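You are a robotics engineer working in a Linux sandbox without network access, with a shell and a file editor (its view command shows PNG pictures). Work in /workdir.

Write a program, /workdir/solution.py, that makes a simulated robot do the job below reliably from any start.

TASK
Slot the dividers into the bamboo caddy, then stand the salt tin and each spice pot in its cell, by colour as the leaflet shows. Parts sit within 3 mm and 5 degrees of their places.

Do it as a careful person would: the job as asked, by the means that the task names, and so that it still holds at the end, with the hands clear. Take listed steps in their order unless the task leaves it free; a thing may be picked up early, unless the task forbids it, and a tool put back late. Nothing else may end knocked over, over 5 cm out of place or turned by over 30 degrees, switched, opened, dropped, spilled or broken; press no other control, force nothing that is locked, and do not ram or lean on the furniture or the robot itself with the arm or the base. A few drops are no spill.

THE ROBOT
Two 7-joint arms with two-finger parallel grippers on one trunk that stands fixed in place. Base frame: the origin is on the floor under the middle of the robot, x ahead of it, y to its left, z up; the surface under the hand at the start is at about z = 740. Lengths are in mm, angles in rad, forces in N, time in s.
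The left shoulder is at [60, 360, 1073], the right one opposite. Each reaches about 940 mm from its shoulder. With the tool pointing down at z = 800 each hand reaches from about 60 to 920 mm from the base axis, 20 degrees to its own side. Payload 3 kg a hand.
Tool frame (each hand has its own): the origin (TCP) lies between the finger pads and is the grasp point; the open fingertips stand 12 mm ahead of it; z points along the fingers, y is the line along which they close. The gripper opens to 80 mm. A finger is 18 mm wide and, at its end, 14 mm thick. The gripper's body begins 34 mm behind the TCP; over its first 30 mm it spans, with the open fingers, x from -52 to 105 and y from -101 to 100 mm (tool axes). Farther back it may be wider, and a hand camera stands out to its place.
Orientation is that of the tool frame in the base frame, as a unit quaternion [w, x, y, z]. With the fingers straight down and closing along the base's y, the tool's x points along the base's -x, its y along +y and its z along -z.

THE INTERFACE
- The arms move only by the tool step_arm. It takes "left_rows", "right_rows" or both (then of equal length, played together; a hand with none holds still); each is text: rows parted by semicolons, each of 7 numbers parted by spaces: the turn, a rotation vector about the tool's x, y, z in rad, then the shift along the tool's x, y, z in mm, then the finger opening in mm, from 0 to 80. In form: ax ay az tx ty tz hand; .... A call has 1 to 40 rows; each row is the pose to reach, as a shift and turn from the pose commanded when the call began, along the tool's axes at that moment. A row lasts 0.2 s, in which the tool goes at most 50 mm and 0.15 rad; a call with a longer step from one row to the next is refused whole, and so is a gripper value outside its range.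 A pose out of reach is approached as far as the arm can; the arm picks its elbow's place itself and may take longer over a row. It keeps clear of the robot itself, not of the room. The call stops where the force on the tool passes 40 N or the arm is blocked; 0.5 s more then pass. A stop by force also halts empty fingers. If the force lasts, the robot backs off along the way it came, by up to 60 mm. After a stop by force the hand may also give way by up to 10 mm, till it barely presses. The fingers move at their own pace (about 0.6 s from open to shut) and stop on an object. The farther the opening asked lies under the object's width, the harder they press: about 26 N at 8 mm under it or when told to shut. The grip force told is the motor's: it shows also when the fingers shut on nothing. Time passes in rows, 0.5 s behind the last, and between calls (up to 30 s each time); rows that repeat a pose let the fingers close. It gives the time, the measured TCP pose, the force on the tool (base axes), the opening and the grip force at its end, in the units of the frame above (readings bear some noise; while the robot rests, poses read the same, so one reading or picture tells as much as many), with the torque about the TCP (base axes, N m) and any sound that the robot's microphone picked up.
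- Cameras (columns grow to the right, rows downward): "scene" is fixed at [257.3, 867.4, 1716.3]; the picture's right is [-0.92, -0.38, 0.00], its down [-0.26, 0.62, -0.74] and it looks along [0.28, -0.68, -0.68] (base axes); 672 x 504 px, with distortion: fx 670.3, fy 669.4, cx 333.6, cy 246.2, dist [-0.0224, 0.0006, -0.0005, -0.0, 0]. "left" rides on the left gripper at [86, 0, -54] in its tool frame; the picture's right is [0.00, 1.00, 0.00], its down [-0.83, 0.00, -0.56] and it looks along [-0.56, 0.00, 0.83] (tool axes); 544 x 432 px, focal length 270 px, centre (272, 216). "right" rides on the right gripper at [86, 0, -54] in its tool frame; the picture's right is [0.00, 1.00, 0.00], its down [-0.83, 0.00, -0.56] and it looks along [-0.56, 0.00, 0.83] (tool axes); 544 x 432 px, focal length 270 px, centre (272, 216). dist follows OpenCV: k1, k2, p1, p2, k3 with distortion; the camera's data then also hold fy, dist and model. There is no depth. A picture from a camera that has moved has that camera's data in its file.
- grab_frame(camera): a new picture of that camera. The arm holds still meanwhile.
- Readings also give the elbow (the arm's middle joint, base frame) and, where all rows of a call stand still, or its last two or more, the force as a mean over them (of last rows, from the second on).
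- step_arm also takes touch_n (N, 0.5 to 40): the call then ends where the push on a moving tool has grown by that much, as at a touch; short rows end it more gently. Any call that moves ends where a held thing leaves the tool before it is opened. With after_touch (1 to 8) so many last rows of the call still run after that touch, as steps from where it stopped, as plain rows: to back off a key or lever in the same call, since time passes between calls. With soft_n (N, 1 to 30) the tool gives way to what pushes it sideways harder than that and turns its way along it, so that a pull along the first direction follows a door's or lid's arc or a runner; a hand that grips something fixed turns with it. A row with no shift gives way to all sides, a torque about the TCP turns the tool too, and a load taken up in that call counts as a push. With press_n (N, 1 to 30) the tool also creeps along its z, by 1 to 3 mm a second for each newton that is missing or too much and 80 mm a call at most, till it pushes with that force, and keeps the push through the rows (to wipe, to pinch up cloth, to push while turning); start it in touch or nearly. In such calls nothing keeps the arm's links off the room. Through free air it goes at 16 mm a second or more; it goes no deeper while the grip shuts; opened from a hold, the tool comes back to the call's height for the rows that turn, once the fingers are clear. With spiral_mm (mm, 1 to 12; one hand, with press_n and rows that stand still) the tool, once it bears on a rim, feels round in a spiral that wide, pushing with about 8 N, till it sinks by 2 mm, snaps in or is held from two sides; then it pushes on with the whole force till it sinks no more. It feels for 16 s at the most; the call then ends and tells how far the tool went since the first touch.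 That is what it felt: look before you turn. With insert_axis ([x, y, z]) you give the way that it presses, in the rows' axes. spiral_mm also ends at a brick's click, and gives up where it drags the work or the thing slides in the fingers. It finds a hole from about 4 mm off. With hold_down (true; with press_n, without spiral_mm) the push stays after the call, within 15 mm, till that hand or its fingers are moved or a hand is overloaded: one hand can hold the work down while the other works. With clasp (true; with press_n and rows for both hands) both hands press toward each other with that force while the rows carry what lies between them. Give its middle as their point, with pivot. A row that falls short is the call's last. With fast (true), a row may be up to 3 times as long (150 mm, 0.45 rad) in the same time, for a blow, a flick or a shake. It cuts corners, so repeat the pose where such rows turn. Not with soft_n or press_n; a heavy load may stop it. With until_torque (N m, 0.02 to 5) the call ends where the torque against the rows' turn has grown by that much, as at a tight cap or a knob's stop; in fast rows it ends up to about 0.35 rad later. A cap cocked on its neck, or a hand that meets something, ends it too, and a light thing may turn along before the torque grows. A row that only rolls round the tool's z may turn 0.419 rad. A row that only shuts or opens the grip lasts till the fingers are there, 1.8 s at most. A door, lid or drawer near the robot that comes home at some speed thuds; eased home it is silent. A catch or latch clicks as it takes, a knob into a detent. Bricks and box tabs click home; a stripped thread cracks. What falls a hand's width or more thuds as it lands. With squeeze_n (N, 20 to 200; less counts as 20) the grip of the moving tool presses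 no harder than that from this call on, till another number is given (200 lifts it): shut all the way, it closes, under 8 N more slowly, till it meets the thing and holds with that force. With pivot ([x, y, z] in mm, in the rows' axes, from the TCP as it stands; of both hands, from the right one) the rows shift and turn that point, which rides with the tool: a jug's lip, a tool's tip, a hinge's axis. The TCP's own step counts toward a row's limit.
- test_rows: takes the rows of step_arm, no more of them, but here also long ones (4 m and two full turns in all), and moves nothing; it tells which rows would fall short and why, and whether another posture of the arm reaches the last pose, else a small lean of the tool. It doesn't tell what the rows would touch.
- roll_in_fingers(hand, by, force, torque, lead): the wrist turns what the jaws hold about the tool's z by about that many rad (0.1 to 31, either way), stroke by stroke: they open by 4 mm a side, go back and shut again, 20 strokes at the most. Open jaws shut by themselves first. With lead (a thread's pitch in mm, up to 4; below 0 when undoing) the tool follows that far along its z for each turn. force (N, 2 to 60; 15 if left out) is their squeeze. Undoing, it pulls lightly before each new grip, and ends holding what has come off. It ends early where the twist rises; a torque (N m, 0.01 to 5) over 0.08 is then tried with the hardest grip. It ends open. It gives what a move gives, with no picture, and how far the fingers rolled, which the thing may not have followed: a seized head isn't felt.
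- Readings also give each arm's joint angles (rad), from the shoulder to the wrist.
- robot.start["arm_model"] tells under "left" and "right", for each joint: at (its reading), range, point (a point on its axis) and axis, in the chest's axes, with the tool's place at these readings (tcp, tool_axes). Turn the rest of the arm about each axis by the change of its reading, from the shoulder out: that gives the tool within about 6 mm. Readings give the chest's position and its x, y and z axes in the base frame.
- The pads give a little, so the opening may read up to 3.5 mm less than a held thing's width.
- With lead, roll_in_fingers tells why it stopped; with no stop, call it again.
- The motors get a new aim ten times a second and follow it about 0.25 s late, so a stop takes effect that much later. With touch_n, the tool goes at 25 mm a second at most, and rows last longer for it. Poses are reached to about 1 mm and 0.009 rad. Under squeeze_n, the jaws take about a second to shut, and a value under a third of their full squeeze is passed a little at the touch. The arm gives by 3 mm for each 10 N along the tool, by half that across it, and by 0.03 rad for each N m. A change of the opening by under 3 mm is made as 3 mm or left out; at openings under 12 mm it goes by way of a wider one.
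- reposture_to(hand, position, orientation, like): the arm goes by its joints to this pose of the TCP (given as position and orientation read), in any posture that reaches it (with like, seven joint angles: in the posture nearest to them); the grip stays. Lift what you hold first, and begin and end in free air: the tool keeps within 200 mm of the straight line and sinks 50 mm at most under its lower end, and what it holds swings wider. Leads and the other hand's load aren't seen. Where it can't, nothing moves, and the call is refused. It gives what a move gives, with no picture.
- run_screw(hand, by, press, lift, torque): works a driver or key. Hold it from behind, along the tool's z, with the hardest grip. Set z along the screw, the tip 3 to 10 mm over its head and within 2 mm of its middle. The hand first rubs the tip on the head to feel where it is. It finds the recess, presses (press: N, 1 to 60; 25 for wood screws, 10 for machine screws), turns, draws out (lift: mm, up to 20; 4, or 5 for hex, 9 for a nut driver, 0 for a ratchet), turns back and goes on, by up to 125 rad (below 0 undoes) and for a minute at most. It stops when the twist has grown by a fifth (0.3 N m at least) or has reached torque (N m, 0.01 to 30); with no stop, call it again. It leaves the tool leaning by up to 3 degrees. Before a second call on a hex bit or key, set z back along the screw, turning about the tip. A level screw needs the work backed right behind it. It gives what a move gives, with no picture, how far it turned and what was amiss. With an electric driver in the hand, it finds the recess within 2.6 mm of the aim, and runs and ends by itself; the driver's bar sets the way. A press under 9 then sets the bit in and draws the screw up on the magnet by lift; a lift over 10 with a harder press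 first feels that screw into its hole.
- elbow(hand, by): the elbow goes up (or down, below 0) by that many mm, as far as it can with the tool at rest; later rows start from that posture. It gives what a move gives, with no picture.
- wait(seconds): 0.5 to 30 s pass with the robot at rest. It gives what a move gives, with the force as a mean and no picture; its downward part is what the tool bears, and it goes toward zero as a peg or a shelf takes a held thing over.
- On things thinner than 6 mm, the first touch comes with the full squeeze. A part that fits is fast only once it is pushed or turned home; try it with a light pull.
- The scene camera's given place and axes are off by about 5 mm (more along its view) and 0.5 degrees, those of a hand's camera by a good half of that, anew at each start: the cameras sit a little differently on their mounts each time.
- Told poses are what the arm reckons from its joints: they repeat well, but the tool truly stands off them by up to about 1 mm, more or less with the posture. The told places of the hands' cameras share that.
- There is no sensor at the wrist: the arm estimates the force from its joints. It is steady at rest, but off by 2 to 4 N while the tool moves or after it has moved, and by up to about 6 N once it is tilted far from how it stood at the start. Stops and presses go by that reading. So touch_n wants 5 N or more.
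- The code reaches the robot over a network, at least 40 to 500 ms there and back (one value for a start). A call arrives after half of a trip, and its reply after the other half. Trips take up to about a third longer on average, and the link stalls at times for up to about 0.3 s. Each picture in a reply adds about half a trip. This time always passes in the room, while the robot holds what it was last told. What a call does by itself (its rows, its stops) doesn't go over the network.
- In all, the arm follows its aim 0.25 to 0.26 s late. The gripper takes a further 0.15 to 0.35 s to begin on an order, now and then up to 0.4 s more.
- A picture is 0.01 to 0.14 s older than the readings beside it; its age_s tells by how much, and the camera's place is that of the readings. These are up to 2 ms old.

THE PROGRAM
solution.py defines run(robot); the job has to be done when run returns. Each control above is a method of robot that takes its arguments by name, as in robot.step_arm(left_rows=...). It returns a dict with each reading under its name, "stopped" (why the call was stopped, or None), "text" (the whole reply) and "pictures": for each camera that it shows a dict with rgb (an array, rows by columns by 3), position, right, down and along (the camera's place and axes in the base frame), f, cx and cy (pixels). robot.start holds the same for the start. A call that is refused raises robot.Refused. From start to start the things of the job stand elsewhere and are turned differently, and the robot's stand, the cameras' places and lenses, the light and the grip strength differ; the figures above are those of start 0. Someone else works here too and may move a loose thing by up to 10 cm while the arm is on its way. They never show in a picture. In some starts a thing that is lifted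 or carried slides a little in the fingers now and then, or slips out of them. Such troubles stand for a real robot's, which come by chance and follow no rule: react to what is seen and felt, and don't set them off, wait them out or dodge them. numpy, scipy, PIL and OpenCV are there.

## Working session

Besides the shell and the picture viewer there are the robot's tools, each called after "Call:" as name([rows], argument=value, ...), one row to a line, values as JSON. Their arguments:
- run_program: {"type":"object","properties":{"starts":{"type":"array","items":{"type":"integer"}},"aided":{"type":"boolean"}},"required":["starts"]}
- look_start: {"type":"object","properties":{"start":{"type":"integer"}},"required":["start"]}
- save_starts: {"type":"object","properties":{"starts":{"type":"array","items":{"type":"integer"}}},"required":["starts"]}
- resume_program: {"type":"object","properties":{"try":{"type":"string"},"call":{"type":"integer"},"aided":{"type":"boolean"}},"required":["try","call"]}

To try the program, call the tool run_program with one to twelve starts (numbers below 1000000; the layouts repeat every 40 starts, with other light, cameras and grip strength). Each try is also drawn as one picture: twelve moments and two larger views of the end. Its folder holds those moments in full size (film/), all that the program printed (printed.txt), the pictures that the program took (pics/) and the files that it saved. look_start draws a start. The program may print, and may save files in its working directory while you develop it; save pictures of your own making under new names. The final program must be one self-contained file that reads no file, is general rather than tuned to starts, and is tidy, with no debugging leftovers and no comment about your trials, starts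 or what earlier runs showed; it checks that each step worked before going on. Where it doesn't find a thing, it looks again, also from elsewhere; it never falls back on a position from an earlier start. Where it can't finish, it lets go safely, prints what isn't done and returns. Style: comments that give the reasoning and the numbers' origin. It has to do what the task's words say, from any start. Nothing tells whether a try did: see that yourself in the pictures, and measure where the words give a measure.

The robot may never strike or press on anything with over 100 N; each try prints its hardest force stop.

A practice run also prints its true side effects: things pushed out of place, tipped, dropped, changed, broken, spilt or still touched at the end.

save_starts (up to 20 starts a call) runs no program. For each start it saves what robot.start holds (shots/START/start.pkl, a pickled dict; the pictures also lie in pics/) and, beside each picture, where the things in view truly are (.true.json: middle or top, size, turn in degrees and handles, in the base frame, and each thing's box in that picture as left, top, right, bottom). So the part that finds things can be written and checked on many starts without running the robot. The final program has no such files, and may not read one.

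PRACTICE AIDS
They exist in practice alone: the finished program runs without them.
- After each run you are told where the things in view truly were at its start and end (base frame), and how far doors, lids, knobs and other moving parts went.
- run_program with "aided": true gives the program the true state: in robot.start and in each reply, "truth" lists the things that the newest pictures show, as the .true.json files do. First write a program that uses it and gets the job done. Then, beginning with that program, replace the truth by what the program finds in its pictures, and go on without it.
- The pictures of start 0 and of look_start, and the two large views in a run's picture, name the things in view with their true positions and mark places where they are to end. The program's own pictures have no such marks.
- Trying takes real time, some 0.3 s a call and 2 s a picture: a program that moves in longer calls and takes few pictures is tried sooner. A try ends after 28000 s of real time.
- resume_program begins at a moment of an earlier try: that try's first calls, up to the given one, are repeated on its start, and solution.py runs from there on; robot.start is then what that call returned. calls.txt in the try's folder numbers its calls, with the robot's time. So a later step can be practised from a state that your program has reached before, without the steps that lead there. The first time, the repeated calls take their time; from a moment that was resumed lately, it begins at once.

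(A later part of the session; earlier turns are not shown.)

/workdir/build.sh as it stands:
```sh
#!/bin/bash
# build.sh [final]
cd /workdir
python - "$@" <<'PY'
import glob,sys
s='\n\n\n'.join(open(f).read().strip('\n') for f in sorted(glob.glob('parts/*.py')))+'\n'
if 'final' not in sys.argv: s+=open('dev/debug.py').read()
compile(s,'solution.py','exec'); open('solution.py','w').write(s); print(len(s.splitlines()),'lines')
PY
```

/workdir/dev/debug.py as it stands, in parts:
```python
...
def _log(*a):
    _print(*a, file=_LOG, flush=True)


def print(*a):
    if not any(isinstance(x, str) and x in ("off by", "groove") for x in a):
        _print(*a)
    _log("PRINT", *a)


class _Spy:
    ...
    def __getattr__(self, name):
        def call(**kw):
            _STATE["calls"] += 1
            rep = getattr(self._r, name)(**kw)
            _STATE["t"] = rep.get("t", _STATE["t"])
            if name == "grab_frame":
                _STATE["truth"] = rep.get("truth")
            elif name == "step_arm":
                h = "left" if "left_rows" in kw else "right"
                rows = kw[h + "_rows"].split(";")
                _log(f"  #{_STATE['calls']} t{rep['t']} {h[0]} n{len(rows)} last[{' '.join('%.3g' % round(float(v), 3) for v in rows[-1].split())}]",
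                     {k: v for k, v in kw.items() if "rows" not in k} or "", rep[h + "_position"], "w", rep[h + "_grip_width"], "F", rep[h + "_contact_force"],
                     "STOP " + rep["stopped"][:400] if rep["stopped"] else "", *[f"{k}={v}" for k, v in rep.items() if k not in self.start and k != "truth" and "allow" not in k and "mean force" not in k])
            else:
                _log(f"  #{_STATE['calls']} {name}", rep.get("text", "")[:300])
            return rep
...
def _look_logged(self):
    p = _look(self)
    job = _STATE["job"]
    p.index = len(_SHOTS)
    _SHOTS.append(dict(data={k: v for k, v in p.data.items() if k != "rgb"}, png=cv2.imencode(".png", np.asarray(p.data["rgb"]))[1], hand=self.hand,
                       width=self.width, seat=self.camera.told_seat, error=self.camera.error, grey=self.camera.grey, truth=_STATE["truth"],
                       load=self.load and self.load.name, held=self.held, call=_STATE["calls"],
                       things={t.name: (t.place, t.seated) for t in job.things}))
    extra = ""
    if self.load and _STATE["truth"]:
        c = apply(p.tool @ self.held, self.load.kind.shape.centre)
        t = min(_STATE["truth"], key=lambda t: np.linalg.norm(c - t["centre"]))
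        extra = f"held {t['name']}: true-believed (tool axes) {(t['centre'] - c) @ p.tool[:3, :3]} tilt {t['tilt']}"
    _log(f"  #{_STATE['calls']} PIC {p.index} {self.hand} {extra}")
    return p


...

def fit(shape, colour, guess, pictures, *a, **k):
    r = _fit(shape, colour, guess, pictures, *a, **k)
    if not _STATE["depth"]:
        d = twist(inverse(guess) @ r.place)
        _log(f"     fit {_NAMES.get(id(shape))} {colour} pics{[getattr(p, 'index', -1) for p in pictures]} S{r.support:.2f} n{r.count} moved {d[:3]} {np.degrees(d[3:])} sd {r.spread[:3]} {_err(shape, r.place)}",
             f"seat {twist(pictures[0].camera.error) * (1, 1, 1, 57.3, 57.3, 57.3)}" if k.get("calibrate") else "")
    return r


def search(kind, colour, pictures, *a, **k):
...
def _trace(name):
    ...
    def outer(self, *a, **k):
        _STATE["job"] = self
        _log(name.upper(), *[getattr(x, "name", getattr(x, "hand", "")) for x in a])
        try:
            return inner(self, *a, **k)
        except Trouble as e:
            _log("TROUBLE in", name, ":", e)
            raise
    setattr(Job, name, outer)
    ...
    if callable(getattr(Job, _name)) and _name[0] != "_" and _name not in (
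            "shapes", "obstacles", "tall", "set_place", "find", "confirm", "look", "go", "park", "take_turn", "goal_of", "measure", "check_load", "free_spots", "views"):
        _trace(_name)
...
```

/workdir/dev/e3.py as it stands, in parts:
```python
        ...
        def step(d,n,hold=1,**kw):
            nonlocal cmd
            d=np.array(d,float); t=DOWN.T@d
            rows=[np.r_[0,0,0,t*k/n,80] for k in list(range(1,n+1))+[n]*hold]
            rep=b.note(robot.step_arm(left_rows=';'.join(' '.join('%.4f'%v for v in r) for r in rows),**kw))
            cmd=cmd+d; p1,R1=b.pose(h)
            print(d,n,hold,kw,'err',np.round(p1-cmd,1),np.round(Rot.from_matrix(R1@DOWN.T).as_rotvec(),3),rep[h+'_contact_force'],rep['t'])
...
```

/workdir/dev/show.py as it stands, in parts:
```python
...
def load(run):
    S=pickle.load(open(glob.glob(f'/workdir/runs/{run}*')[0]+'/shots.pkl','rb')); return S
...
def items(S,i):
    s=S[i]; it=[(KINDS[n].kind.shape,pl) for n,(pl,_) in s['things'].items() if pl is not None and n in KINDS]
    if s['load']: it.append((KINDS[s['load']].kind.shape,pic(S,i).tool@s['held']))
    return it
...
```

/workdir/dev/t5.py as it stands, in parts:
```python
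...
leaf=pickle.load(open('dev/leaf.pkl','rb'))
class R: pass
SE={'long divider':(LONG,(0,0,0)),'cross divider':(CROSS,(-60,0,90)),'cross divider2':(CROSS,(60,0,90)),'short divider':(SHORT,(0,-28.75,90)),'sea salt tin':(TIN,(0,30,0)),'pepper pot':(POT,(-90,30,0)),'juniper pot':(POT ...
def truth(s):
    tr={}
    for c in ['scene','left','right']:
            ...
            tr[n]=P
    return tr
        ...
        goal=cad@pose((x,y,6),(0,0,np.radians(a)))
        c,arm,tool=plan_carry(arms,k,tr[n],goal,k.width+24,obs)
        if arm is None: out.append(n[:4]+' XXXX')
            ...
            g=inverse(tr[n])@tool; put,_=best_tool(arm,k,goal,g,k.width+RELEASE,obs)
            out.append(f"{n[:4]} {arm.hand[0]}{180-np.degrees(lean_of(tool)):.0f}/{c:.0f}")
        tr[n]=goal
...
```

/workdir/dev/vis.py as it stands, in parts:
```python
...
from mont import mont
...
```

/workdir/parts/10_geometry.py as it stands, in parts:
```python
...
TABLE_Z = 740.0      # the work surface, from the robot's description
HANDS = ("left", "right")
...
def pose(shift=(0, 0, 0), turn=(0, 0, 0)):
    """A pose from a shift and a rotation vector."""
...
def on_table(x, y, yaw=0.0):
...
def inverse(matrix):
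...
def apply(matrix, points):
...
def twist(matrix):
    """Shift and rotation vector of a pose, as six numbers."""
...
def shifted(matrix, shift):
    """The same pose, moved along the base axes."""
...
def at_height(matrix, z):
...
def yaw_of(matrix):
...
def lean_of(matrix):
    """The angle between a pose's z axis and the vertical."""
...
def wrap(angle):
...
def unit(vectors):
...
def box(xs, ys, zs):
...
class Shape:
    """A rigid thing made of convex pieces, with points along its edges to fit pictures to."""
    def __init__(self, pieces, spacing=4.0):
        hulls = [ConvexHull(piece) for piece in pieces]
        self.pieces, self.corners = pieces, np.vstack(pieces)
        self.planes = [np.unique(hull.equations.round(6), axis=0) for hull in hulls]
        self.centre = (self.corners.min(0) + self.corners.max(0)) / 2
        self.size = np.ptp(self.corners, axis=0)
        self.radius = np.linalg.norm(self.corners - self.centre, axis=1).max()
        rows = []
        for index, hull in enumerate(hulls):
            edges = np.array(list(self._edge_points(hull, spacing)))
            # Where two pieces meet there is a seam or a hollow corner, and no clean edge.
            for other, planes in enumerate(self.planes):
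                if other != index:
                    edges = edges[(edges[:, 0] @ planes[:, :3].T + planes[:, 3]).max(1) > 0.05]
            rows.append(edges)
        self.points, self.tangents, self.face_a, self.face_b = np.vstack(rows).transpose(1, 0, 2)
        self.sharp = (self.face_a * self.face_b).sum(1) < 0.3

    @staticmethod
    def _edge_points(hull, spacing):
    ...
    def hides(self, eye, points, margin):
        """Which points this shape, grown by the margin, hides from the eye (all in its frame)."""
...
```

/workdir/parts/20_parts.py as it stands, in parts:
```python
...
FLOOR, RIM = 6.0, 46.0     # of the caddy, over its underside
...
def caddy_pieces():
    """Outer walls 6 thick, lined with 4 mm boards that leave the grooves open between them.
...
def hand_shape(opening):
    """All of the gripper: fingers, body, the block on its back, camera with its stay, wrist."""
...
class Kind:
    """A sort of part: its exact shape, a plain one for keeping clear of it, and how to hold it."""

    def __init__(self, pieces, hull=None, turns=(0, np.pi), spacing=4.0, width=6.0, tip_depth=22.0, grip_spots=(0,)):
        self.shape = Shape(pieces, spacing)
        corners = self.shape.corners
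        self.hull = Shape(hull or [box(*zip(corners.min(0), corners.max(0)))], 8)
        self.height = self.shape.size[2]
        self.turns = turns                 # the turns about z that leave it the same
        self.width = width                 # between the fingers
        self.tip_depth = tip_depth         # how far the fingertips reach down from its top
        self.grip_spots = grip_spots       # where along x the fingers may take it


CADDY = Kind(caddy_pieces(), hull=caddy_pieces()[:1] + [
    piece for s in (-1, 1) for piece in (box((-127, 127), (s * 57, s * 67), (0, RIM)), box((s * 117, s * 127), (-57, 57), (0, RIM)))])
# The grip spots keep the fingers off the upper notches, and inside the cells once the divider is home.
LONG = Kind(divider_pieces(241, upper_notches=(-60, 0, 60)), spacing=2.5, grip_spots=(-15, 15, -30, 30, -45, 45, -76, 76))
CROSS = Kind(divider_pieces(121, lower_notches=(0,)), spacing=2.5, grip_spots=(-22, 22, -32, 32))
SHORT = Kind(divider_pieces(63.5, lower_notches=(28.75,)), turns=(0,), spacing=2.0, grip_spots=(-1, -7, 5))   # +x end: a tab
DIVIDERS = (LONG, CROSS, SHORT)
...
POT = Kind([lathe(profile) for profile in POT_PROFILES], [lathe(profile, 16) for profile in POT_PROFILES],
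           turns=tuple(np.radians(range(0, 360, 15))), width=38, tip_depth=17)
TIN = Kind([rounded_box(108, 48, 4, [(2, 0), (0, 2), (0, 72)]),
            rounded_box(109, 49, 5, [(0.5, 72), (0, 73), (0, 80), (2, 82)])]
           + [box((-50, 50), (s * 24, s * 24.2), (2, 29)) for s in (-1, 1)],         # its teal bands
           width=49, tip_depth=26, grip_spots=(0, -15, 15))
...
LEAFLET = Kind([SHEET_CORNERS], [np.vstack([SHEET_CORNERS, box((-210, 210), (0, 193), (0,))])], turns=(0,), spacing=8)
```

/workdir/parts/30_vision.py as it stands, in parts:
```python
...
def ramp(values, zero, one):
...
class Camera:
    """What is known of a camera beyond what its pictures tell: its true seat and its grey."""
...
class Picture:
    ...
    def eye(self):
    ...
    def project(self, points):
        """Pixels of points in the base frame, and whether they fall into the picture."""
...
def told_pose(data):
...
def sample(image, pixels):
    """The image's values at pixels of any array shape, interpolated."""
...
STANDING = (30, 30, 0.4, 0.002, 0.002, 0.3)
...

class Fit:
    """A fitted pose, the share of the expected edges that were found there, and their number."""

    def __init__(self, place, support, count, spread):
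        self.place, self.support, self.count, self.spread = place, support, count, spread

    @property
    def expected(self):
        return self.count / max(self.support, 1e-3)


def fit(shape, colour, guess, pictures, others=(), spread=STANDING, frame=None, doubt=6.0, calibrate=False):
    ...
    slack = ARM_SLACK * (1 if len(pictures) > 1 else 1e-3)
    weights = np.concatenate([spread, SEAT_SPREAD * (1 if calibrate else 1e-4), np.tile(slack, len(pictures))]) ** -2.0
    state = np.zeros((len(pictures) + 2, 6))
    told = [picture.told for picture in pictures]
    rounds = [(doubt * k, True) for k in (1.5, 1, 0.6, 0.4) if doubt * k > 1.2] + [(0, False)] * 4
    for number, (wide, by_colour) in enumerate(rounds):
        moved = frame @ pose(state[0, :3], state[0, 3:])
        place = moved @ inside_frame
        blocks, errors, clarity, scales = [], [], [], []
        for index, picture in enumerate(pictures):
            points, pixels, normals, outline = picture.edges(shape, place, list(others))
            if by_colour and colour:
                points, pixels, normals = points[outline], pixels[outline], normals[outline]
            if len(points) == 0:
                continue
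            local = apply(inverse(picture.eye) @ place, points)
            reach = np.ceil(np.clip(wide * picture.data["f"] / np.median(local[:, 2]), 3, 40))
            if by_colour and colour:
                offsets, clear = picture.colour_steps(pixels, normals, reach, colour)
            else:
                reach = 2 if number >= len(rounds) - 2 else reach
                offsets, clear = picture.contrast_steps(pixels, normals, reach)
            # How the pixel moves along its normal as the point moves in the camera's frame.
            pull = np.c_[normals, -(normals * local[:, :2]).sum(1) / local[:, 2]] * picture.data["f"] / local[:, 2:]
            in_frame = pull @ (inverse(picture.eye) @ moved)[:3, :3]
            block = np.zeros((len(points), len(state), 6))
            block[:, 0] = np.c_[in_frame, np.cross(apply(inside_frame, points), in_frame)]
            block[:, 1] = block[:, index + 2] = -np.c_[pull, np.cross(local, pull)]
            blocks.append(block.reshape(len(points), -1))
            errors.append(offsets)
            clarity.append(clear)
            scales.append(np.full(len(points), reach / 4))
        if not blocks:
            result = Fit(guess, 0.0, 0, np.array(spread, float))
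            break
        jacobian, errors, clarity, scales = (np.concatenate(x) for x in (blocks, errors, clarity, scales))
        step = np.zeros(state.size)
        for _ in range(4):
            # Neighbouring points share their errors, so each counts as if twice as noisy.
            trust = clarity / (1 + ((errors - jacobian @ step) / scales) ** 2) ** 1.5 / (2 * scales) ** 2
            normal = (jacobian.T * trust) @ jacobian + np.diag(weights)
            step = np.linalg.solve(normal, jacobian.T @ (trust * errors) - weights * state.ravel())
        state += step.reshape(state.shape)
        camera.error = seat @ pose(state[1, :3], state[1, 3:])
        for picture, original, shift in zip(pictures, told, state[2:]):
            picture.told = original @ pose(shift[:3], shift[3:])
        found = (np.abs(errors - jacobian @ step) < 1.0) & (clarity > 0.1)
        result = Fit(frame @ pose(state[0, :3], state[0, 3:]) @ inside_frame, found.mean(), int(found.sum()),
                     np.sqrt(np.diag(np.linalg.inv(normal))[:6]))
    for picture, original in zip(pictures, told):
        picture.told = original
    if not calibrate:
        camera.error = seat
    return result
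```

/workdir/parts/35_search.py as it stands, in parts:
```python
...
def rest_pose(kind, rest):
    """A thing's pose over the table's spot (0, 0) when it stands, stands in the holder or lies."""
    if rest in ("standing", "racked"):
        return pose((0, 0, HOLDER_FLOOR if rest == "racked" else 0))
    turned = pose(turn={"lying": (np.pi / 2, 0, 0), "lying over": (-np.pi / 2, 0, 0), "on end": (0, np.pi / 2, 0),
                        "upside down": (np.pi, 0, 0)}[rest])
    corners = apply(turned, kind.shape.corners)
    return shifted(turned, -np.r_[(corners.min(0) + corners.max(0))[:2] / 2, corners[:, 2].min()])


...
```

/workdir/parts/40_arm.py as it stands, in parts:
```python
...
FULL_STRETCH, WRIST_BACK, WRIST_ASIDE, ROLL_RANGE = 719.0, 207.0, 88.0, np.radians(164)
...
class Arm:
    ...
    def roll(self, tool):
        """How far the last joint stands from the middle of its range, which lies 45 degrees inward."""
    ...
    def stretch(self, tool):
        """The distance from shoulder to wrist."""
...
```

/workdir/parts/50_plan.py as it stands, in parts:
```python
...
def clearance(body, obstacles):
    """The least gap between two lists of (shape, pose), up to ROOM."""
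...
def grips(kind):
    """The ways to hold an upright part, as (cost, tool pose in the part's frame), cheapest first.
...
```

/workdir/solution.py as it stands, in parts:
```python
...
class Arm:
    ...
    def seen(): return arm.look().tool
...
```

```bash
cd /workdir && sed -e 's/  */ /g' -e 's/\[ /[/g' -e 's/\[0\. 0\. 0\.\]//g' -e 's/\[0 0 0\]//g' runs/010_start1/exp.txt; echo;  sed -e 's/  */ /g' -e 's/\[ /[/g' -e 's/\[0\. 0\. 0\.\]//g' -e 's/\[0 0 0\]//g' runs/010_start2/exp.txt | sed -n '4,8p;20,32p'
```

```text
down cmd [0 0 20]  got [-0.06 0.1 19.68] [-0.09 -0.25 -0.41]
hold cmd   got [-0. -0. -0.11] [-0.03 -0.07 0.04]
down cmd [0 0 5]  got [0.12 0.14 4.81] [0.21 0.11 -0.37]
down cmd [0 0 5]  got [-0.17 -0.02 5.32] [0.25 0.26 0.19]
x cmd [0.4 0. 0. ]  got [-0. 0. -0.1] [-0. -0.04 -0.05]
x cmd [0.4 0. 0. ]  got [1.1 -0.42 -0.23] [-0.46 -0.3 -0.11]
x cmd [0.4 0. 0. ]  got [0. -0.01 0.01] [0.09 0.07 0.03]
x cmd [-0.4 0. 0. ]  got [-0. -0. 0.] [0. 0. 0.05]
x cmd [-0.4 0. 0. ]  got [-1. 0.57 0.23] [0.05 0.33 -0.14]
x cmd [-0.4 0. 0. ]  got [0.1 0.01 -0. ] [-0.04 -0. -0.08]
x cmd [-0.4 0. 0. ]  got [0. -0.01 0. ] [0.01 0.04 0.12]
down cmd [0 0 5]  got [-0.1 -0.12 5.07] [-0.07 -0.36 0.47]
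y cmd [0. 0.4 0. ]  got [-0. -0. -0.1] [-0.03 -0.04 0.04]
y cmd [0. 0.4 0. ]  got [-0.52 0.93 0.02] [0.01 0.25 -0.54]
y cmd [0. 0.4 0. ]  got  [0. -0. -0.]
y cmd [0. -0.4 0. ]  got [-0.1 -0.01 0. ] [0.05 -0. -0. ]
y cmd [0. -0.4 0. ]  got [0.1 0.01 -0. ] [-0.05 0. 0. ]
y cmd [0. -0.4 0. ]  got [-0.07 -1.03 -0.31] [-0.12 -0.14 0.34]
y cmd [0. -0.4 0. ]  got [0. -0. 0.1] [0.05 -0. -0. ]
down cmd [0 0 5]  got [-0.1 0.12 4.78] [0.11 -0.18 -0.18]
yaw cmd  [0. 0. 3.] got [-0.11 0.06 0.32] [-0.13 0.31 8.73]
yaw cmd  [0. 0. 3.] got [-0. -0. -0.1] [-0. 0. -0.]
yaw cmd  [0. 0. 3.] got [0. -0. 0.1] [-0.03 -0. 0.04]
yaw cmd  [0. 0. 3.] got [-0.04 -0.07 -0.13] [0.36 -0.28 8.83]
yaw cmd  [0. 0. -3.] got [-0. 0.01 -0. ] [-0.12 -0.04 0.01]
yaw cmd  [0. 0. -3.] got [0.22 -0.12 -0.2 ] [-0.25 -0.04 -8.96]
yaw cmd  [0. 0. -3.] got [0. 0. 0.1] [-0. -0. -0.05]
yaw cmd  [0. 0. -3.] got  [0.03 0. -0.04]
yaw cmd  [0. 0. -3.] got [-0.16 -0.11 0.12] [0.31 0.17 -8.38]
yaw cmd  [0. 0. -3.] got [0. 0. 0.1] [0.08 0.04 -0.09]
down cmd [0 0 5]  got [0.12 0.14 4.81] [-0.07 0.17 -0.17]
pitch cmd  [0. 4. 0.] got [0.08 -0.31 0.05] [-4.24 6.48 -0.77]
pitch cmd  [0. 4. 0.] got [0.01 -0.01 0.12] [0.23 0.23 -0.03]
pitch cmd  [0. -4. 0.] got [0. -0. 0.] [0.05 0.03 0. ]
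pitch cmd  [0. -4. 0.] got [0. -0.1 -0. ] [-0. -0. 0.]
down cmd [0 0 5]  got [-0.03 -0.27 4.98] [0.13 -0.25 0.77]
down+x cmd [0.5 0. 4. ]  got [0.1 0.13 3.83] [-0.08 0.39 -0.29]
down-y cmd [0. -0.5 4. ]  got [0.18 0.18 4. ] [0.33 0.03 0.05]
down cmd [0 0 15]  got [0.13 0.03 15.6 ] [-0.37 -0.01 -0.03]
up cmd [0 0 -10]  got [-0.17 0.01 -10.42] [0.03 -0.19 -0.14]
down cmd [0 0 5]  got [0.08 -0.01 4.71] [0.09 0.06 0.08]
down cmd [0 0 5]  got [-0.03 0.19 5.2 ] [0.01 -0.03 0.12]

down cmd [0 0 5]  got [-0.4 0.07 4.4 ] [-0.33 -0.01 0.33]
x cmd [0.4 0. 0. ]  got [0.1 0. -0. ] [0. -0.04 -0. ]
x cmd [0.4 0. 0. ]  got [-0. 0. -0.1] 
x cmd [0.4 0. 0. ]  got [1.12 -0.21 0.11] [-0.25 0.12 -0.37]
x cmd [-0.4 0. 0. ]  got [0. -0.01 0.01] [0.12 0.06 -0.01]
down cmd [0 0 5]  got [-0.2 -0.16 4.69] [0.52 -0.1 0.16]
yaw cmd  [0. 0. 3.] got [-0. 0. -0.1] [-0.05 -0. 0. ]
yaw cmd  [0. 0. 3.] got [-0.03 0.08 0.21] [-0.44 0.07 8.72]
yaw cmd  [0. 0. 3.] got [-0. -0. -0.1] [-0.03 -0. 0.04]
yaw cmd  [0. 0. 3.] got [0. 0.01 -0. ] [-0.01 -0. -0.07]
yaw cmd  [0. 0. -3.] got [-0. -0.01 0. ] [0.01 0. 0.07]
yaw cmd  [0. 0. -3.] got  [0. 0. -0.]
yaw cmd  [0. 0. -3.] got  [0.03 0. -0.04]
yaw cmd  [0. 0. -3.] got [0.04 -0.08 0.11] [0.21 0.12 -8.58]
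yaw cmd  [0. 0. -3.] got  [0.03 0. -0.04]
yaw cmd  [0. 0. -3.] got  [-0. -0. 0.]
down cmd [0 0 5]  got [0. 0.01 4.8 ] [-0.21 -0.05 -0.11]
pitch cmd  [0. 4. 0.] got [-0. 0.01 -0.1 ] [0.03 0. -0.09]
```

```bash
cd /workdir && cat > dev/t8.py <<'E'
exec(open('/workdir/dev/t5.py').read().split("if __name__")[0])
for s in range(40):
    r=R(); r.start=pickle.load(open(f'shots/{s}/start.pkl','rb')); arms=[Arm(r,h) for h in HANDS]; tr=truth(s); cad=tr['bamboo caddy']
    goal=cad@pose((0,30,6)); best=[]
    obs=[(CADDY.hull,cad),(LEAFLET.hull,leaf[s])]
    for arm in arms:
        b=(999,)
        for c,g in grips(TIN):
            for t in TIN.turns:
                tool=goal@pose(turn=(0,0,t))@g; hand=[(hand_shape(58),tool)]
                st=max(arm.stretch(tool),arm.stretch(shifted(tool,(0,0,120))))
                if st<b[0] and abs(arm.roll(tool))<ROLL_RANGE-.2 and clearance(hand,obs)>1.5 and clearance(hand,[(TIN.hull,goal)])>2: b=(round(st),round(180-np.degrees(lean_of(tool))))
        best.append(b)
    if min(best)[0]>690:
        into=inverse(cad); near=[(n[:5],apply(into,p[:3,3])[:2].round().tolist()) for n,p in tr.items() if ('pot' in n or 'tin' in n) and abs(apply(into,p[:3,3])[0])<200]
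        print(s,cad[:2,3],best,near)
E
python dev/t8.py
```

```text
5 [781.   8.] [(703, 30), (712, 30)] [('turme', [191.0, 2.0]), ('cumin', [73.0, -144.0]), ('junip', [50.0, -307.0]), ('sea s', [-46.0, -305.0])]
13 [773.  -4.] [(696, 30), (704, 30)] [('turme', [184.0, -10.0]), ('cumin', [60.0, -158.0]), ('peppe', [188.0, -92.0]), ('junip', [146.0, -305.0]), ('sea s', [-57.0, -174.0])]
15 [794.  46.] [(712, 30), (729, 30)] [('cumin', [166.0, -245.0]), ('peppe', [195.0, -43.0]), ('sea s', [-42.0, -146.0])]
20 [786.  47.] [(693, 30), (734, 30)] [('cumin', [65.0, -195.0]), ('peppe', [191.0, -78.0]), ('junip', [141.0, -261.0]), ('sea s', [-41.0, -200.0])]
26 [789. 101.] [(701, 30), (742, 30)] [('turme', [196.0, 97.0]), ('cumin', [91.0, -145.0]), ('peppe', [185.0, -3.0]), ('junip', [158.0, -255.0]), ('sea s', [-30.0, -235.0])]
29 [796. 104.] [(701, 30), (754, 30)] [('turme', [186.0, 49.0]), ('cumin', [159.0, -209.0]), ('sea s', [10.0, -155.0])]
30 [794. 107.] [(719, 20), (721, 30)] [('turme', [163.0, 132.0]), ('sea s', [134.0, -172.0])]
32 [811.  19.] [(722, 30), (749, 30)] [('turme', [191.0, 16.0]), ('cumin', [-19.0, -271.0]), ('junip', [188.0, -214.0]), ('sea s', [-108.0, -198.0])]
35 [778.  68.] [(694, 30), (722, 30)] [('cumin', [186.0, -263.0]), ('peppe', [177.0, -118.0]), ('sea s', [25.0, -188.0])]
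```

```bash
cd /workdir && cp -r parts /tmp/parts_v1 && python - <<'E'
import re
def sub(f,a,b,n=1):
    s=open(f).read(); assert a in s,(f,a); open(f,'w').write(s.replace(a,b) if n==0 else s.replace(a,b,n))
# --- parts
f='parts/20_parts.py'
sub(f,'''    def __init__(self, pieces, hull=None, turns=(0, np.pi), spacing=4.0, width=6.0, tip_depth=22.0, grip_spots=(0,)):
''','''    def __init__(self, pieces, hull=None, turns=(0, np.pi), spacing=4.0,
                 width=6.0, tip_depth=22.0, grip_spots=(0,), grip_line=0.0):
''')
sub(f,'''        self.grip_spots = grip_spots       # where along x the fingers may take it
''','''        self.grip_spots = grip_spots       # at which x the fingers may take it,
        self.grip_line = grip_line         # and at which y
''')
sub(f,'''CADDY = Kind(caddy_pieces(), hull=caddy_pieces()[:1] + [
    piece for s in (-1, 1) for piece in (box((-127, 127), (s * 57, s * 67), (0, RIM)), box((s * 117, s * 127), (-57, 57), (0, RIM)))])
''','''CADDY_WALLS = [box(xs, ys, (0, RIM)) for s in (-1, 1)
               for xs, ys in (((-127, 127), (s * 57, s * 67)), ((s * 117, s * 127), (-57, 57)))]
CADDY = Kind(caddy_pieces(), caddy_pieces()[:1] + CADDY_WALLS, width=10, grip_spots=(-30, 30, -90, 90), grip_line=-62)
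''')
sub(f,'''           turns=tuple(np.radians(range(0, 360, 15))), width=38, tip_depth=17)
''','''           turns=tuple(np.radians(range(0, 360, 15))), width=38, tip_depth=17)
POT.shape.faint = True
''')
open(f,'a').write('''TABLE = Shape([box((0, 1200), (-900, 900), (TABLE_Z - 200, TABLE_Z))], 400)
''')
f='parts/10_geometry.py'
sub(f,'''        self.sharp = (self.face_a * self.face_b).sum(1) < 0.3
''','''        self.sharp = (self.face_a * self.face_b).sum(1) < 0.3
        self.faint = False       # whether the edges inside its outline often fail to show
''')
f='parts/30_vision.py'
sub(f,'''        blocks, errors, clarity, scales = [], [], [], []
''','''        blocks, terms = [], []
''')
sub(f,'''                points, pixels, normals = points[outline], pixels[outline], normals[outline]
''','''                points, pixels, normals, outline = points[outline], pixels[outline], normals[outline], outline[outline]
''')
sub(f,'''            reach = np.ceil(np.clip(wide * picture.data["f"] / np.median(local[:, 2]), 3, 40))
''','''            zoom = picture.data["f"] / np.median(local[:, 2])        # pixels a millimetre
            reach = np.ceil(np.clip(wide * zoom, 3, 40))
''')
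sub(f,'''            errors.append(offsets)
            clarity.append(clear)
            scales.append(np.full(len(points), reach / 4))
''','''            # An edge counts as found within a pixel, or from close by within half a millimetre.
            terms.append(np.broadcast_arrays(offsets, clear, reach / 4, max(1, zoom / 2), outline | (not shape.faint)))
''')
sub(f,'''        jacobian, errors, clarity, scales = (np.concatenate(x) for x in (blocks, errors, clarity, scales))
''','''        jacobian = np.vstack(blocks)
        errors, clarity, scales, limits, judged = np.hstack(terms)
''')
sub(f,'''        found = (np.abs(errors - jacobian @ step) < 1.0) & (clarity > 0.1)
        result = Fit(frame @ pose(state[0, :3], state[0, 3:]) @ inside_frame, found.mean(), int(found.sum()),
                     np.sqrt(np.diag(np.linalg.inv(normal))[:6]))
''','''        found = (np.abs(errors - jacobian @ step) < limits) & (clarity > 0.1)
        result = Fit(frame @ pose(state[0, :3], state[0, 3:]) @ inside_frame, int(found @ judged), int(judged.sum()))
''')
sub(f,"result = Fit(guess, 0.0, 0, np.array(spread, float))","result = Fit(guess, 0, 0)")
s=open(f).read(); i=s.index('class Fit:'); j=s.index('def fit(')
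open(f,'w').write(s[:i]+'''class Fit:
    """A fitted pose, with how many edge points were found there out of how many should show."""

    def __init__(self, place, count, expected):
        self.place, self.count, self.expected = place, count, expected
        self.support = count / max(expected, 1)


'''+s[j:])
E
cat > parts/40_arm.py <<'E'
# ----------------------------------------------------------------------------
# The arms
# ----------------------------------------------------------------------------

FINGERS_DOWN = pose(turn=(0, np.pi, 0))      # with the camera toward the robot
# From the arm's model: upper arm and forearm span 719 mm when straight, the wrist lies 207 mm
# behind the TCP and 88 mm to its side, and the last joint turns 164 degrees either way.
FULL_STRETCH, WRIST_BACK, WRIST_ASIDE, ROLL_RANGE = 719.0, 207.0, 88.0, np.radians(164)
ROW_SHIFT, ROW_TURN = 40.0, 0.13             # a little under what a row may ask
TOUCH = 7.0                                  # clear of the 2 to 4 N by which the force is off in motion


class Trouble(Exception):
    """A step did not go as planned, so the table has to be looked at again."""


def hand_pose(position, yaw=0.0, pitch=0.0, spin=0.0):
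    """Fingers down, pitched about the line along which they close, then spun about themselves."""
    return pose(position, (0, 0, yaw)) @ pose(turn=(0, pitch, 0)) @ pose(turn=(0, 0, spin)) @ FINGERS_DOWN


def apart(first, second):
    """The distance and the angle between two poses."""
    return np.linalg.norm(twist(inverse(first) @ second).reshape(2, 3), axis=1)


class Arm:
    def __init__(self, robot, hand):
        self.robot, self.hand = robot, hand
        self.side = 1 if hand == "left" else -1
        self.shoulder = np.array(robot.start["chest position"]) + (60, 360 * self.side, 0)
        self.opening = 80.0
        self.load, self.held = None, None      # the thing in the fingers, and its pose in the tool's frame
        self._read(robot.start)
        self.aim = self.tool                   # the pose last commanded, from which rows count
        self.camera = Camera(inverse(self.tool) @ told_pose(robot.start["pictures"][hand]))

    def _read(self, reply):
        w, x, y, z = reply[self.hand + "_orientation"]
        self.tool = pose(reply[self.hand + "_position"], Rotation.from_quat((x, y, z, w)).as_rotvec())
        self.width = reply[self.hand + "_grip_width"]

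    def bearing(self, point):
        return np.arctan2(point[1] - self.shoulder[1], point[0] - self.shoulder[0])

    def roll(self, tool):
        """How far the last joint stands from the middle of its range, which lies 45 degrees inward."""
        yaw = np.arctan2(-tool[0, 1], tool[1, 1])
        return wrap(yaw - self.bearing(tool[:3, 3]) + self.side * np.pi / 4)

    def stretch(self, tool):
        """The distance from shoulder to wrist."""
        axis, flange = tool[:3, 2], tool[:3, 3] - WRIST_BACK * tool[:3, 2] - self.shoulder
        return np.linalg.norm(flange - WRIST_ASIDE * unit(flange - (flange @ axis) * axis))

    def reaches(self, tool):
        return 240 < self.stretch(tool) < FULL_STRETCH - 8 and abs(self.roll(tool)) < ROLL_RANGE - 0.2

    def line(self, start, end, step=ROW_SHIFT):
        """Poses on the straight way to the end, turning the way round that the last joint allows."""
        yaw = self.roll(end) - self.roll(start) + wrap(self.bearing(end[:3, 3]) - self.bearing(start[:3, 3]))
        rest = twist(inverse(pose(turn=(0, 0, yaw)) @ start) @ end)[3:]
        shift = end[:3, 3] - start[:3, 3]
        count = int(max(np.linalg.norm(shift) / step, (abs(yaw) + np.linalg.norm(rest)) / ROW_TURN)) + 1
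        facing = shifted(start, -start[:3, 3])
        return [pose(start[:3, 3] + part * shift, (0, 0, part * yaw)) @ facing @ pose(turn=part * rest)
                for part in np.arange(1, count + 1) / count]

    def follow(self, poses, **options):
        """Play poses as rows. Gives the reason if the motion was stopped, else None."""
        while poses:
            # A call takes 40 rows, and a rotation vector wraps at half a turn.
            steps = [twist(inverse(self.aim) @ place) for place in poses[:40]]
            steps = list(itertools.takewhile(lambda step: np.linalg.norm(step[3:]) < 2.8, steps))
            rows = "; ".join(" ".join(f"{value:.5f}" for value in (*step[3:], *step[:3], self.opening)) for step in steps)
            try:
                reply = self.robot.step_arm(**{self.hand + "_rows": rows}, **options)
            except self.robot.Refused as refusal:
                raise Trouble(f"a move of the {self.hand} arm was refused: {refusal}") from refusal
            self._read(reply)
            self.aim, poses = poses[len(steps) - 1], poses[len(steps):]
            # After a stop, or where the arm fell short, the rows count from where it stands.
            if reply["stopped"] or (apart(self.aim, self.tool) > (2.5, 0.02)).any():
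                self.aim = self.tool
            if reply["stopped"]:
                return reply["stopped"]
        return None

    def move(self, *waypoints, step=ROW_SHIFT, **options):
        """Go through free air. The arm lags a row and a bit behind, so it rests at each corner."""
        poses, start = [], self.aim
        for end in waypoints:
            poses += self.line(start, end, step) + [end]
            start = end
        stopped = self.follow(poses, **options)
        if stopped or (apart(start, self.tool) > (6, 0.06)).any():
            raise Trouble(f"the {self.hand} arm did not arrive: {stopped or 'it fell short'}")

    def feel_down(self, z, force=TOUCH, step=5.0):
        """Sink until the TCP is at this height or the push has grown by force. Gives what is left of the way."""
        self.follow(self.line(self.aim, shifted(self.aim, (0, 0, z - self.tool[2, 3])), step), touch_n=force)
        return self.tool[2, 3] - z

    def centre(self, point, target):
        """Shift level until a point of the tool stands over the target.

        The arm takes up its aim in steps of about 1 mm, so half of that is the best to be had,
        and the aim is nudged by less than a step so that the right one is not skipped.
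        """
        for _ in range(5):
            miss = (target - apply(self.tool, point)) * (1, 1, 0)
            if np.abs(miss).max() < 0.55:
                break
            miss *= np.abs(miss) > 0.4
            self.follow([shifted(self.aim, np.sign(miss) * np.maximum(np.abs(miss) - 0.5, 0.5))] * 2)

    def set_grip(self, opening):
        self.opening = float(opening)
        self.follow([self.aim] * 2)

    def look(self):
        picture = Picture(self.robot.grab_frame(camera=self.hand)["pictures"][self.hand], self.camera, self.width)
        self.tool = picture.tool       # the same pose as the readings, but told with more digits
        return picture
E
cat > parts/50_plan.py <<'E'
# ----------------------------------------------------------------------------
# Planning: which hand takes a thing how, and by which way it gets there
# ----------------------------------------------------------------------------

# Hands and loads travel 30 mm over the tallest thing of the job, a pot in its cell, wherever
# the things were last seen: someone may have moved one into the way.
SAFE_Z = TABLE_Z + FLOOR + POT.height + 30
ROOM = 16.0          # more clearance than this is not worth any effort
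APPROACH = 24.0      # the fingers come down this much wider than a part, 12 mm a side
RELEASE = 9.0        # and open by this much to let go; the next cap is 22 mm away, a finger 14 thick
STEEPEST = np.radians(52)        # leaning farther, the wrist comes too near the table


def clearance(body, obstacles, enough=ROOM):
    """The least gap between two lists of (shape, pose), up to enough."""
    least = enough
    for (shape, place), (other, where) in itertools.product(body, obstacles):
        into = inverse(where) @ place
        for solid, points in ((other, apply(into, shape.points)), (shape, apply(inverse(into), other.points))):
            near = points[(np.abs(points - solid.centre) < solid.size / 2 + least).all(1)]
            if len(near):
                least = min(least, solid.gap(near).min())
    return least


def body_of(arm, tool):
    """The hand at this pose, with what it holds."""
    hand = [(hand_shape(round(arm.opening if arm.load is None else arm.load.kind.width)), tool)]
    return hand + ([(arm.load.kind.hull, tool @ arm.held)] if arm.load else [])


def lifted(arm, tool):
    """The pose straight above, if need be, at which hand and load are over SAFE_Z."""
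    lowest = min(apply(place, shape.corners)[:, 2].min() for shape, place in body_of(arm, tool))
    return shifted(tool, (0, 0, max(0.0, SAFE_Z - lowest)))


def route(arm, goal, tall):
    """Waypoints up, across and down to the goal. To pass the tall obstacles, the hand draws back or rises."""
    ends = [lifted(arm, arm.aim), lifted(arm, goal)]
    needed = min(clearance(body_of(arm, end), tall) for end in ends) - 2
    for back, rise in ((0, 0), (60, 0), (0, 60), (130, 0), (60, 120), (200, 60), (130, 190)):
        detour = [shifted(end, (-back, 0, rise)) for end in ends] if back or rise else []
        points = [arm.aim, ends[0], *detour, ends[1], goal]
        path = [tool for start, end in itertools.pairwise(points[1:-1]) for tool in arm.line(start, end)]
        if all(arm.stretch(tool) < FULL_STRETCH and clearance(body_of(arm, tool), tall) > needed for tool in path):
            return [end for start, end in itertools.pairwise(points) if not np.allclose(start, end)]
    raise Trouble(f"the {arm.hand} arm has no free way")


def strain(arm, tool):
    """A cost for working near the limits of an arm; a pitch of 10 degrees costs 1."""
    level = abs(tool[2, 1]) < 0.13 and -tool[2, 2] > np.cos(STEEPEST)       # the fingers close level, from above
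    if not (level and arm.reaches(tool) and arm.reaches(shifted(tool, (0, 0, 120)))):
        return np.inf
    return 3 * ramp(arm.stretch(tool), FULL_STRETCH - 45, FULL_STRETCH - 8) ** 2 + (arm.roll(tool) / 2.2) ** 4


def best_tool(arm, kind, place, grip, opening, obstacles):
    """Of the tool poses that have a part at this place in this grip, the best, and its cost."""
    tools = [place @ pose(turn=(0, 0, turn)) @ grip for turn in kind.turns]
    best, least = None, np.inf
    for cost, tool in sorted(((strain(arm, tool), tool) for tool in tools), key=lambda pair: pair[0]):
        if cost >= least:
            break
        hand = [(hand_shape(round(opening)), tool)]
        gap = clearance(hand, obstacles)
        cost += 5 * (1 - gap / ROOM) ** 2
        if cost < least and gap > 1.5 and clearance(hand, [(kind.hull, place)]) > 2:
            best, least = tool, cost
    return best, least


def grips(kind):
    """The ways to hold a part, as (cost, tool pose in the part's frame), cheapest first.

    Pitching the hand about the line along which it closes keeps the pads flat on the part
    and adds up to 120 mm of reach. The steep pitches serve for a pot that lies on its side.
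    """
    found = []
    steepest = 90 if kind is POT else 40
    for degrees, along in itertools.product(range(-steepest, steepest + 1, 10), kind.grip_spots):
        pitch = np.radians(degrees)
        tip = 12 * np.cos(pitch) + 9 * abs(np.sin(pitch))        # the finger's lowest corner, under the TCP
        for flip in (0, np.pi) if kind in (SHORT, CADDY) else (0,):
            found.append((abs(degrees / 10) ** 1.4 + abs(along) / 12,
                          hand_pose((along, kind.grip_line, kind.height - kind.tip_depth + tip), flip, pitch)))
    return sorted(found, key=lambda pair: pair[0])


def plan_carry(arms, kind, start, goal, obstacles):
    """The best (arm, tool pose at the start) for taking a part from start to goal, or None."""
    best, least = None, np.inf
    for (cost, grip), arm in itertools.product(grips(kind), arms):
        if cost >= least:
            break
        tool, to_pick = best_tool(arm, kind, start, grip, kind.width + APPROACH, obstacles)
        if cost + to_pick < least:
            total = cost + to_pick + best_tool(arm, kind, goal, grip, kind.width + RELEASE, obstacles)[1]
            if total < least:
                best, least = (arm, tool), total
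    return best


def looking_at(arm, point, distance, yaw, lean, spin=0.0, slant=0.42):
    """The tool pose from which the camera sees the point at this slant to the tool's z.

    The part of the picture that the fingers leave free lies about 0.42 rad off the tool's z.
    """
    seen_at = arm.camera.told_seat[:3, 3] + distance * np.array([-np.sin(slant), 0, np.cos(slant)])
    return lifted(arm, hand_pose(point, yaw, -lean, spin) @ pose(-seen_at))


def can_hover(arm, tool, tall, room=ROOM):
    return (arm.reaches(tool) and arm.stretch(tool) < FULL_STRETCH - 20
            and clearance(body_of(arm, tool), tall, room) >= room)


def viewpoint(arm, point, spin, distance, tall, slant=0.42):
    """A pose for looking down at a point, or None. The hand leans out only as far as the reach demands."""
    tools = (looking_at(arm, point, distance, arm.bearing(point), lean, spin, slant) for lean in np.radians((0, 10, 20, 30, 40)))
    return next((tool for tool in tools if can_hover(arm, tool, tall)), None)


def watch_post(arm, shape, place, hands, tall):
    """A pose from which to watch a divider from the side, or None.

    It keeps 35 mm from the hand that works, at each of its given poses, and shows as much
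    as may be of the upright edges, which tell where the divider is along its length.
    """
    uprights = apply(place, shape.points[np.abs(shape.tangents[:, 2]) > 0.9])
    centre = apply(place, shape.centre)
    best, most = None, 0.0
    for distance, degrees in itertools.product((220, 260, 310), range(-60, 61, 10)):
        yaw = arm.bearing(centre) + np.radians(degrees)
        tool = looking_at(arm, centre, distance, yaw, np.radians(30), slant=0.62)
        if can_hover(arm, tool, tall + hands, 35):
            eye, (hand, where) = apply(tool, arm.camera.told_seat[:3, 3]), hands[0]
            shown = ~hand.hides(apply(inverse(where), eye), apply(inverse(where), uprights), 2)
            merit = shown.mean() * abs(np.sin(yaw - yaw_of(place))) / distance * (1 - (degrees / 130) ** 2)
            if merit > most:
                best, most = tool, merit
    return best
E
cat > parts/55_bench.py <<'E'
# ----------------------------------------------------------------------------
# What is where
# ----------------------------------------------------------------------------

HALF_TURN = pose(turn=(0, 0, np.pi))
# A thing that is where it is thought to be shows 70 to 100 % of its edge points, and chance
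# edges in a cluttered picture give about 30 %.
GOOD_SUPPORT = 0.6


class Thing:
    def __init__(self, name, kind, colour, seat=None):
        self.name, self.kind, self.colour = name, kind, colour
        self.seat = seat and pose((*seat[:2], FLOOR), (0, 0, np.radians(seat[2])))     # its pose in the caddy
        self.place = None        # its pose when last seen; None while it is held or not found
        self.origin = None       # where it was last picked up
        self.seated = False


def kit():
    """The parts in the leaflet's order, with x, y and turn of their seats in the caddy."""
    return [Thing("long divider", LONG, "walnut", (0, 0, 0)),
            Thing("left cross divider", CROSS, "walnut", (-60, 0, 90)),
            Thing("right cross divider", CROSS, "walnut", (60, 0, 90)),
            Thing("short divider", SHORT, "walnut", (0, -28.75, 90)),
            Thing("salt tin", TIN, None, (0, 30, 0))] + [
        Thing(colour + " pot", POT, colour, (x, y, 0)) for colour, x, y in (
            ("black", -90, 30), ("blue", 90, 30),
            ("red", -90, -30), ("yellow", -30, -30), ("green", 30, -30), ("orange", 90, -30))]


class Bench:
    """The things of the job, and how to find them in pictures."""

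    def __init__(self):
        self.caddy, self.leaflet = Thing("caddy", CADDY, "wood"), Thing("leaflet", LEAFLET, None)
        self.parts = kit()
        # In this order things are sought: each explains away what a later one might be taken for.
        self.things = [self.caddy] + self.parts[4:] + [self.leaflet] + self.parts[:4]

    def known(self, but):
        return [thing for thing in self.things if thing.place is not None and thing not in but]

    def shapes(self, *but):
        return [(thing.kind.shape, thing.place) for thing in self.known(but)]

    def obstacles(self, *but):
        return [(thing.kind.hull, thing.place) for thing in self.known(but)] + [(TABLE, np.eye(4))]

    def goal_of(self, part):
        return self.caddy.place @ part.seat

    def set_place(self, thing, place):
        """Note where a thing is. What is seated rides with the caddy."""
        if thing is self.caddy and thing.place is not None:
            for part in self.parts:
                if part.seated:
                    part.place = place @ inverse(thing.place) @ part.place
        thing.place = place

    def measure(self, thing, pictures, doubt=5.0, guess=None, spread=None, frame=None):
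        """Fit a thing near where it was last seen: by its colour first and, if that is poor, by edges alone."""
        guess = thing.place if guess is None else guess
        frame = pose(guess[:3, 3], (0, 0, yaw_of(guess))) if frame is None else frame
        if spread is None:        # the turn of an upright pot does not show
            spread = STANDING[:5] + (1e-3 if thing.kind is POT and lean_of(guess) < 0.3 else STANDING[5],)
        fits = []
        for colour in dict.fromkeys((thing.colour, None)):
            fits.append(fit(thing.kind.shape, colour, guess, pictures, self.shapes(thing), spread, frame, doubt))
            if fits[-1].support > 0.85:
                break
        return max(fits, key=lambda found: found.support)

    def confirm(self, thing, picture, doubt=5.0, spread=None):
        found = self.measure(thing, [picture], doubt, spread=spread)
        if found.support < GOOD_SUPPORT or found.count < 20:
            raise Trouble(f"the {thing.name} is not where it was")
        self.set_place(thing, found.place)

    def find(self, thing, pictures):
        """Seek a thing all over the table. One that has been picked up before may have fallen over."""
        rests = ["racked" if thing.kind in DIVIDERS else "standing"]
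        if thing.origin is not None:
            rests += ["lying"] + ["lying over", "standing"] * (thing.kind in DIVIDERS)
        riders = [part for part in self.parts if part.seated and thing is self.caddy]
        colour = "bamboo" if thing is self.caddy else thing.colour
        found = search(thing.kind, colour, pictures, self.shapes(thing, *riders), rests)
        if not (found and found.likeness > 0.2 and found.support > 0.5):
            return False
        if thing is self.caddy and thing.place is not None and found.place[:2, 0] @ thing.place[:2, 0] < 0:
            found.place = found.place @ HALF_TURN        # it has been moved, but hardly turned round
        self.set_place(thing, found.place)
        return True

    def take_stock(self, pictures, held):
        """Check every loose thing that these pictures should show, and seek those that are gone.
        Gives the things that are still missing."""
        missing = []
        for thing in self.things:
            if thing.seated or thing in held:
                continue
            found = self.measure(thing, pictures) if thing.place is not None else None
            if found and found.support > GOOD_SUPPORT and found.count > 50:
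                self.set_place(thing, found.place)
            elif found is None or (found.expected > 50 and found.support <= GOOD_SUPPORT and thing is not self.leaflet):
                missing.append(thing)
        for thing in missing:
            if thing is not self.caddy:       # its last place still tells which side is its front
                thing.place = None
        return [thing for thing in missing if not self.find(thing, pictures)]

    def face_caddy(self, pictures):
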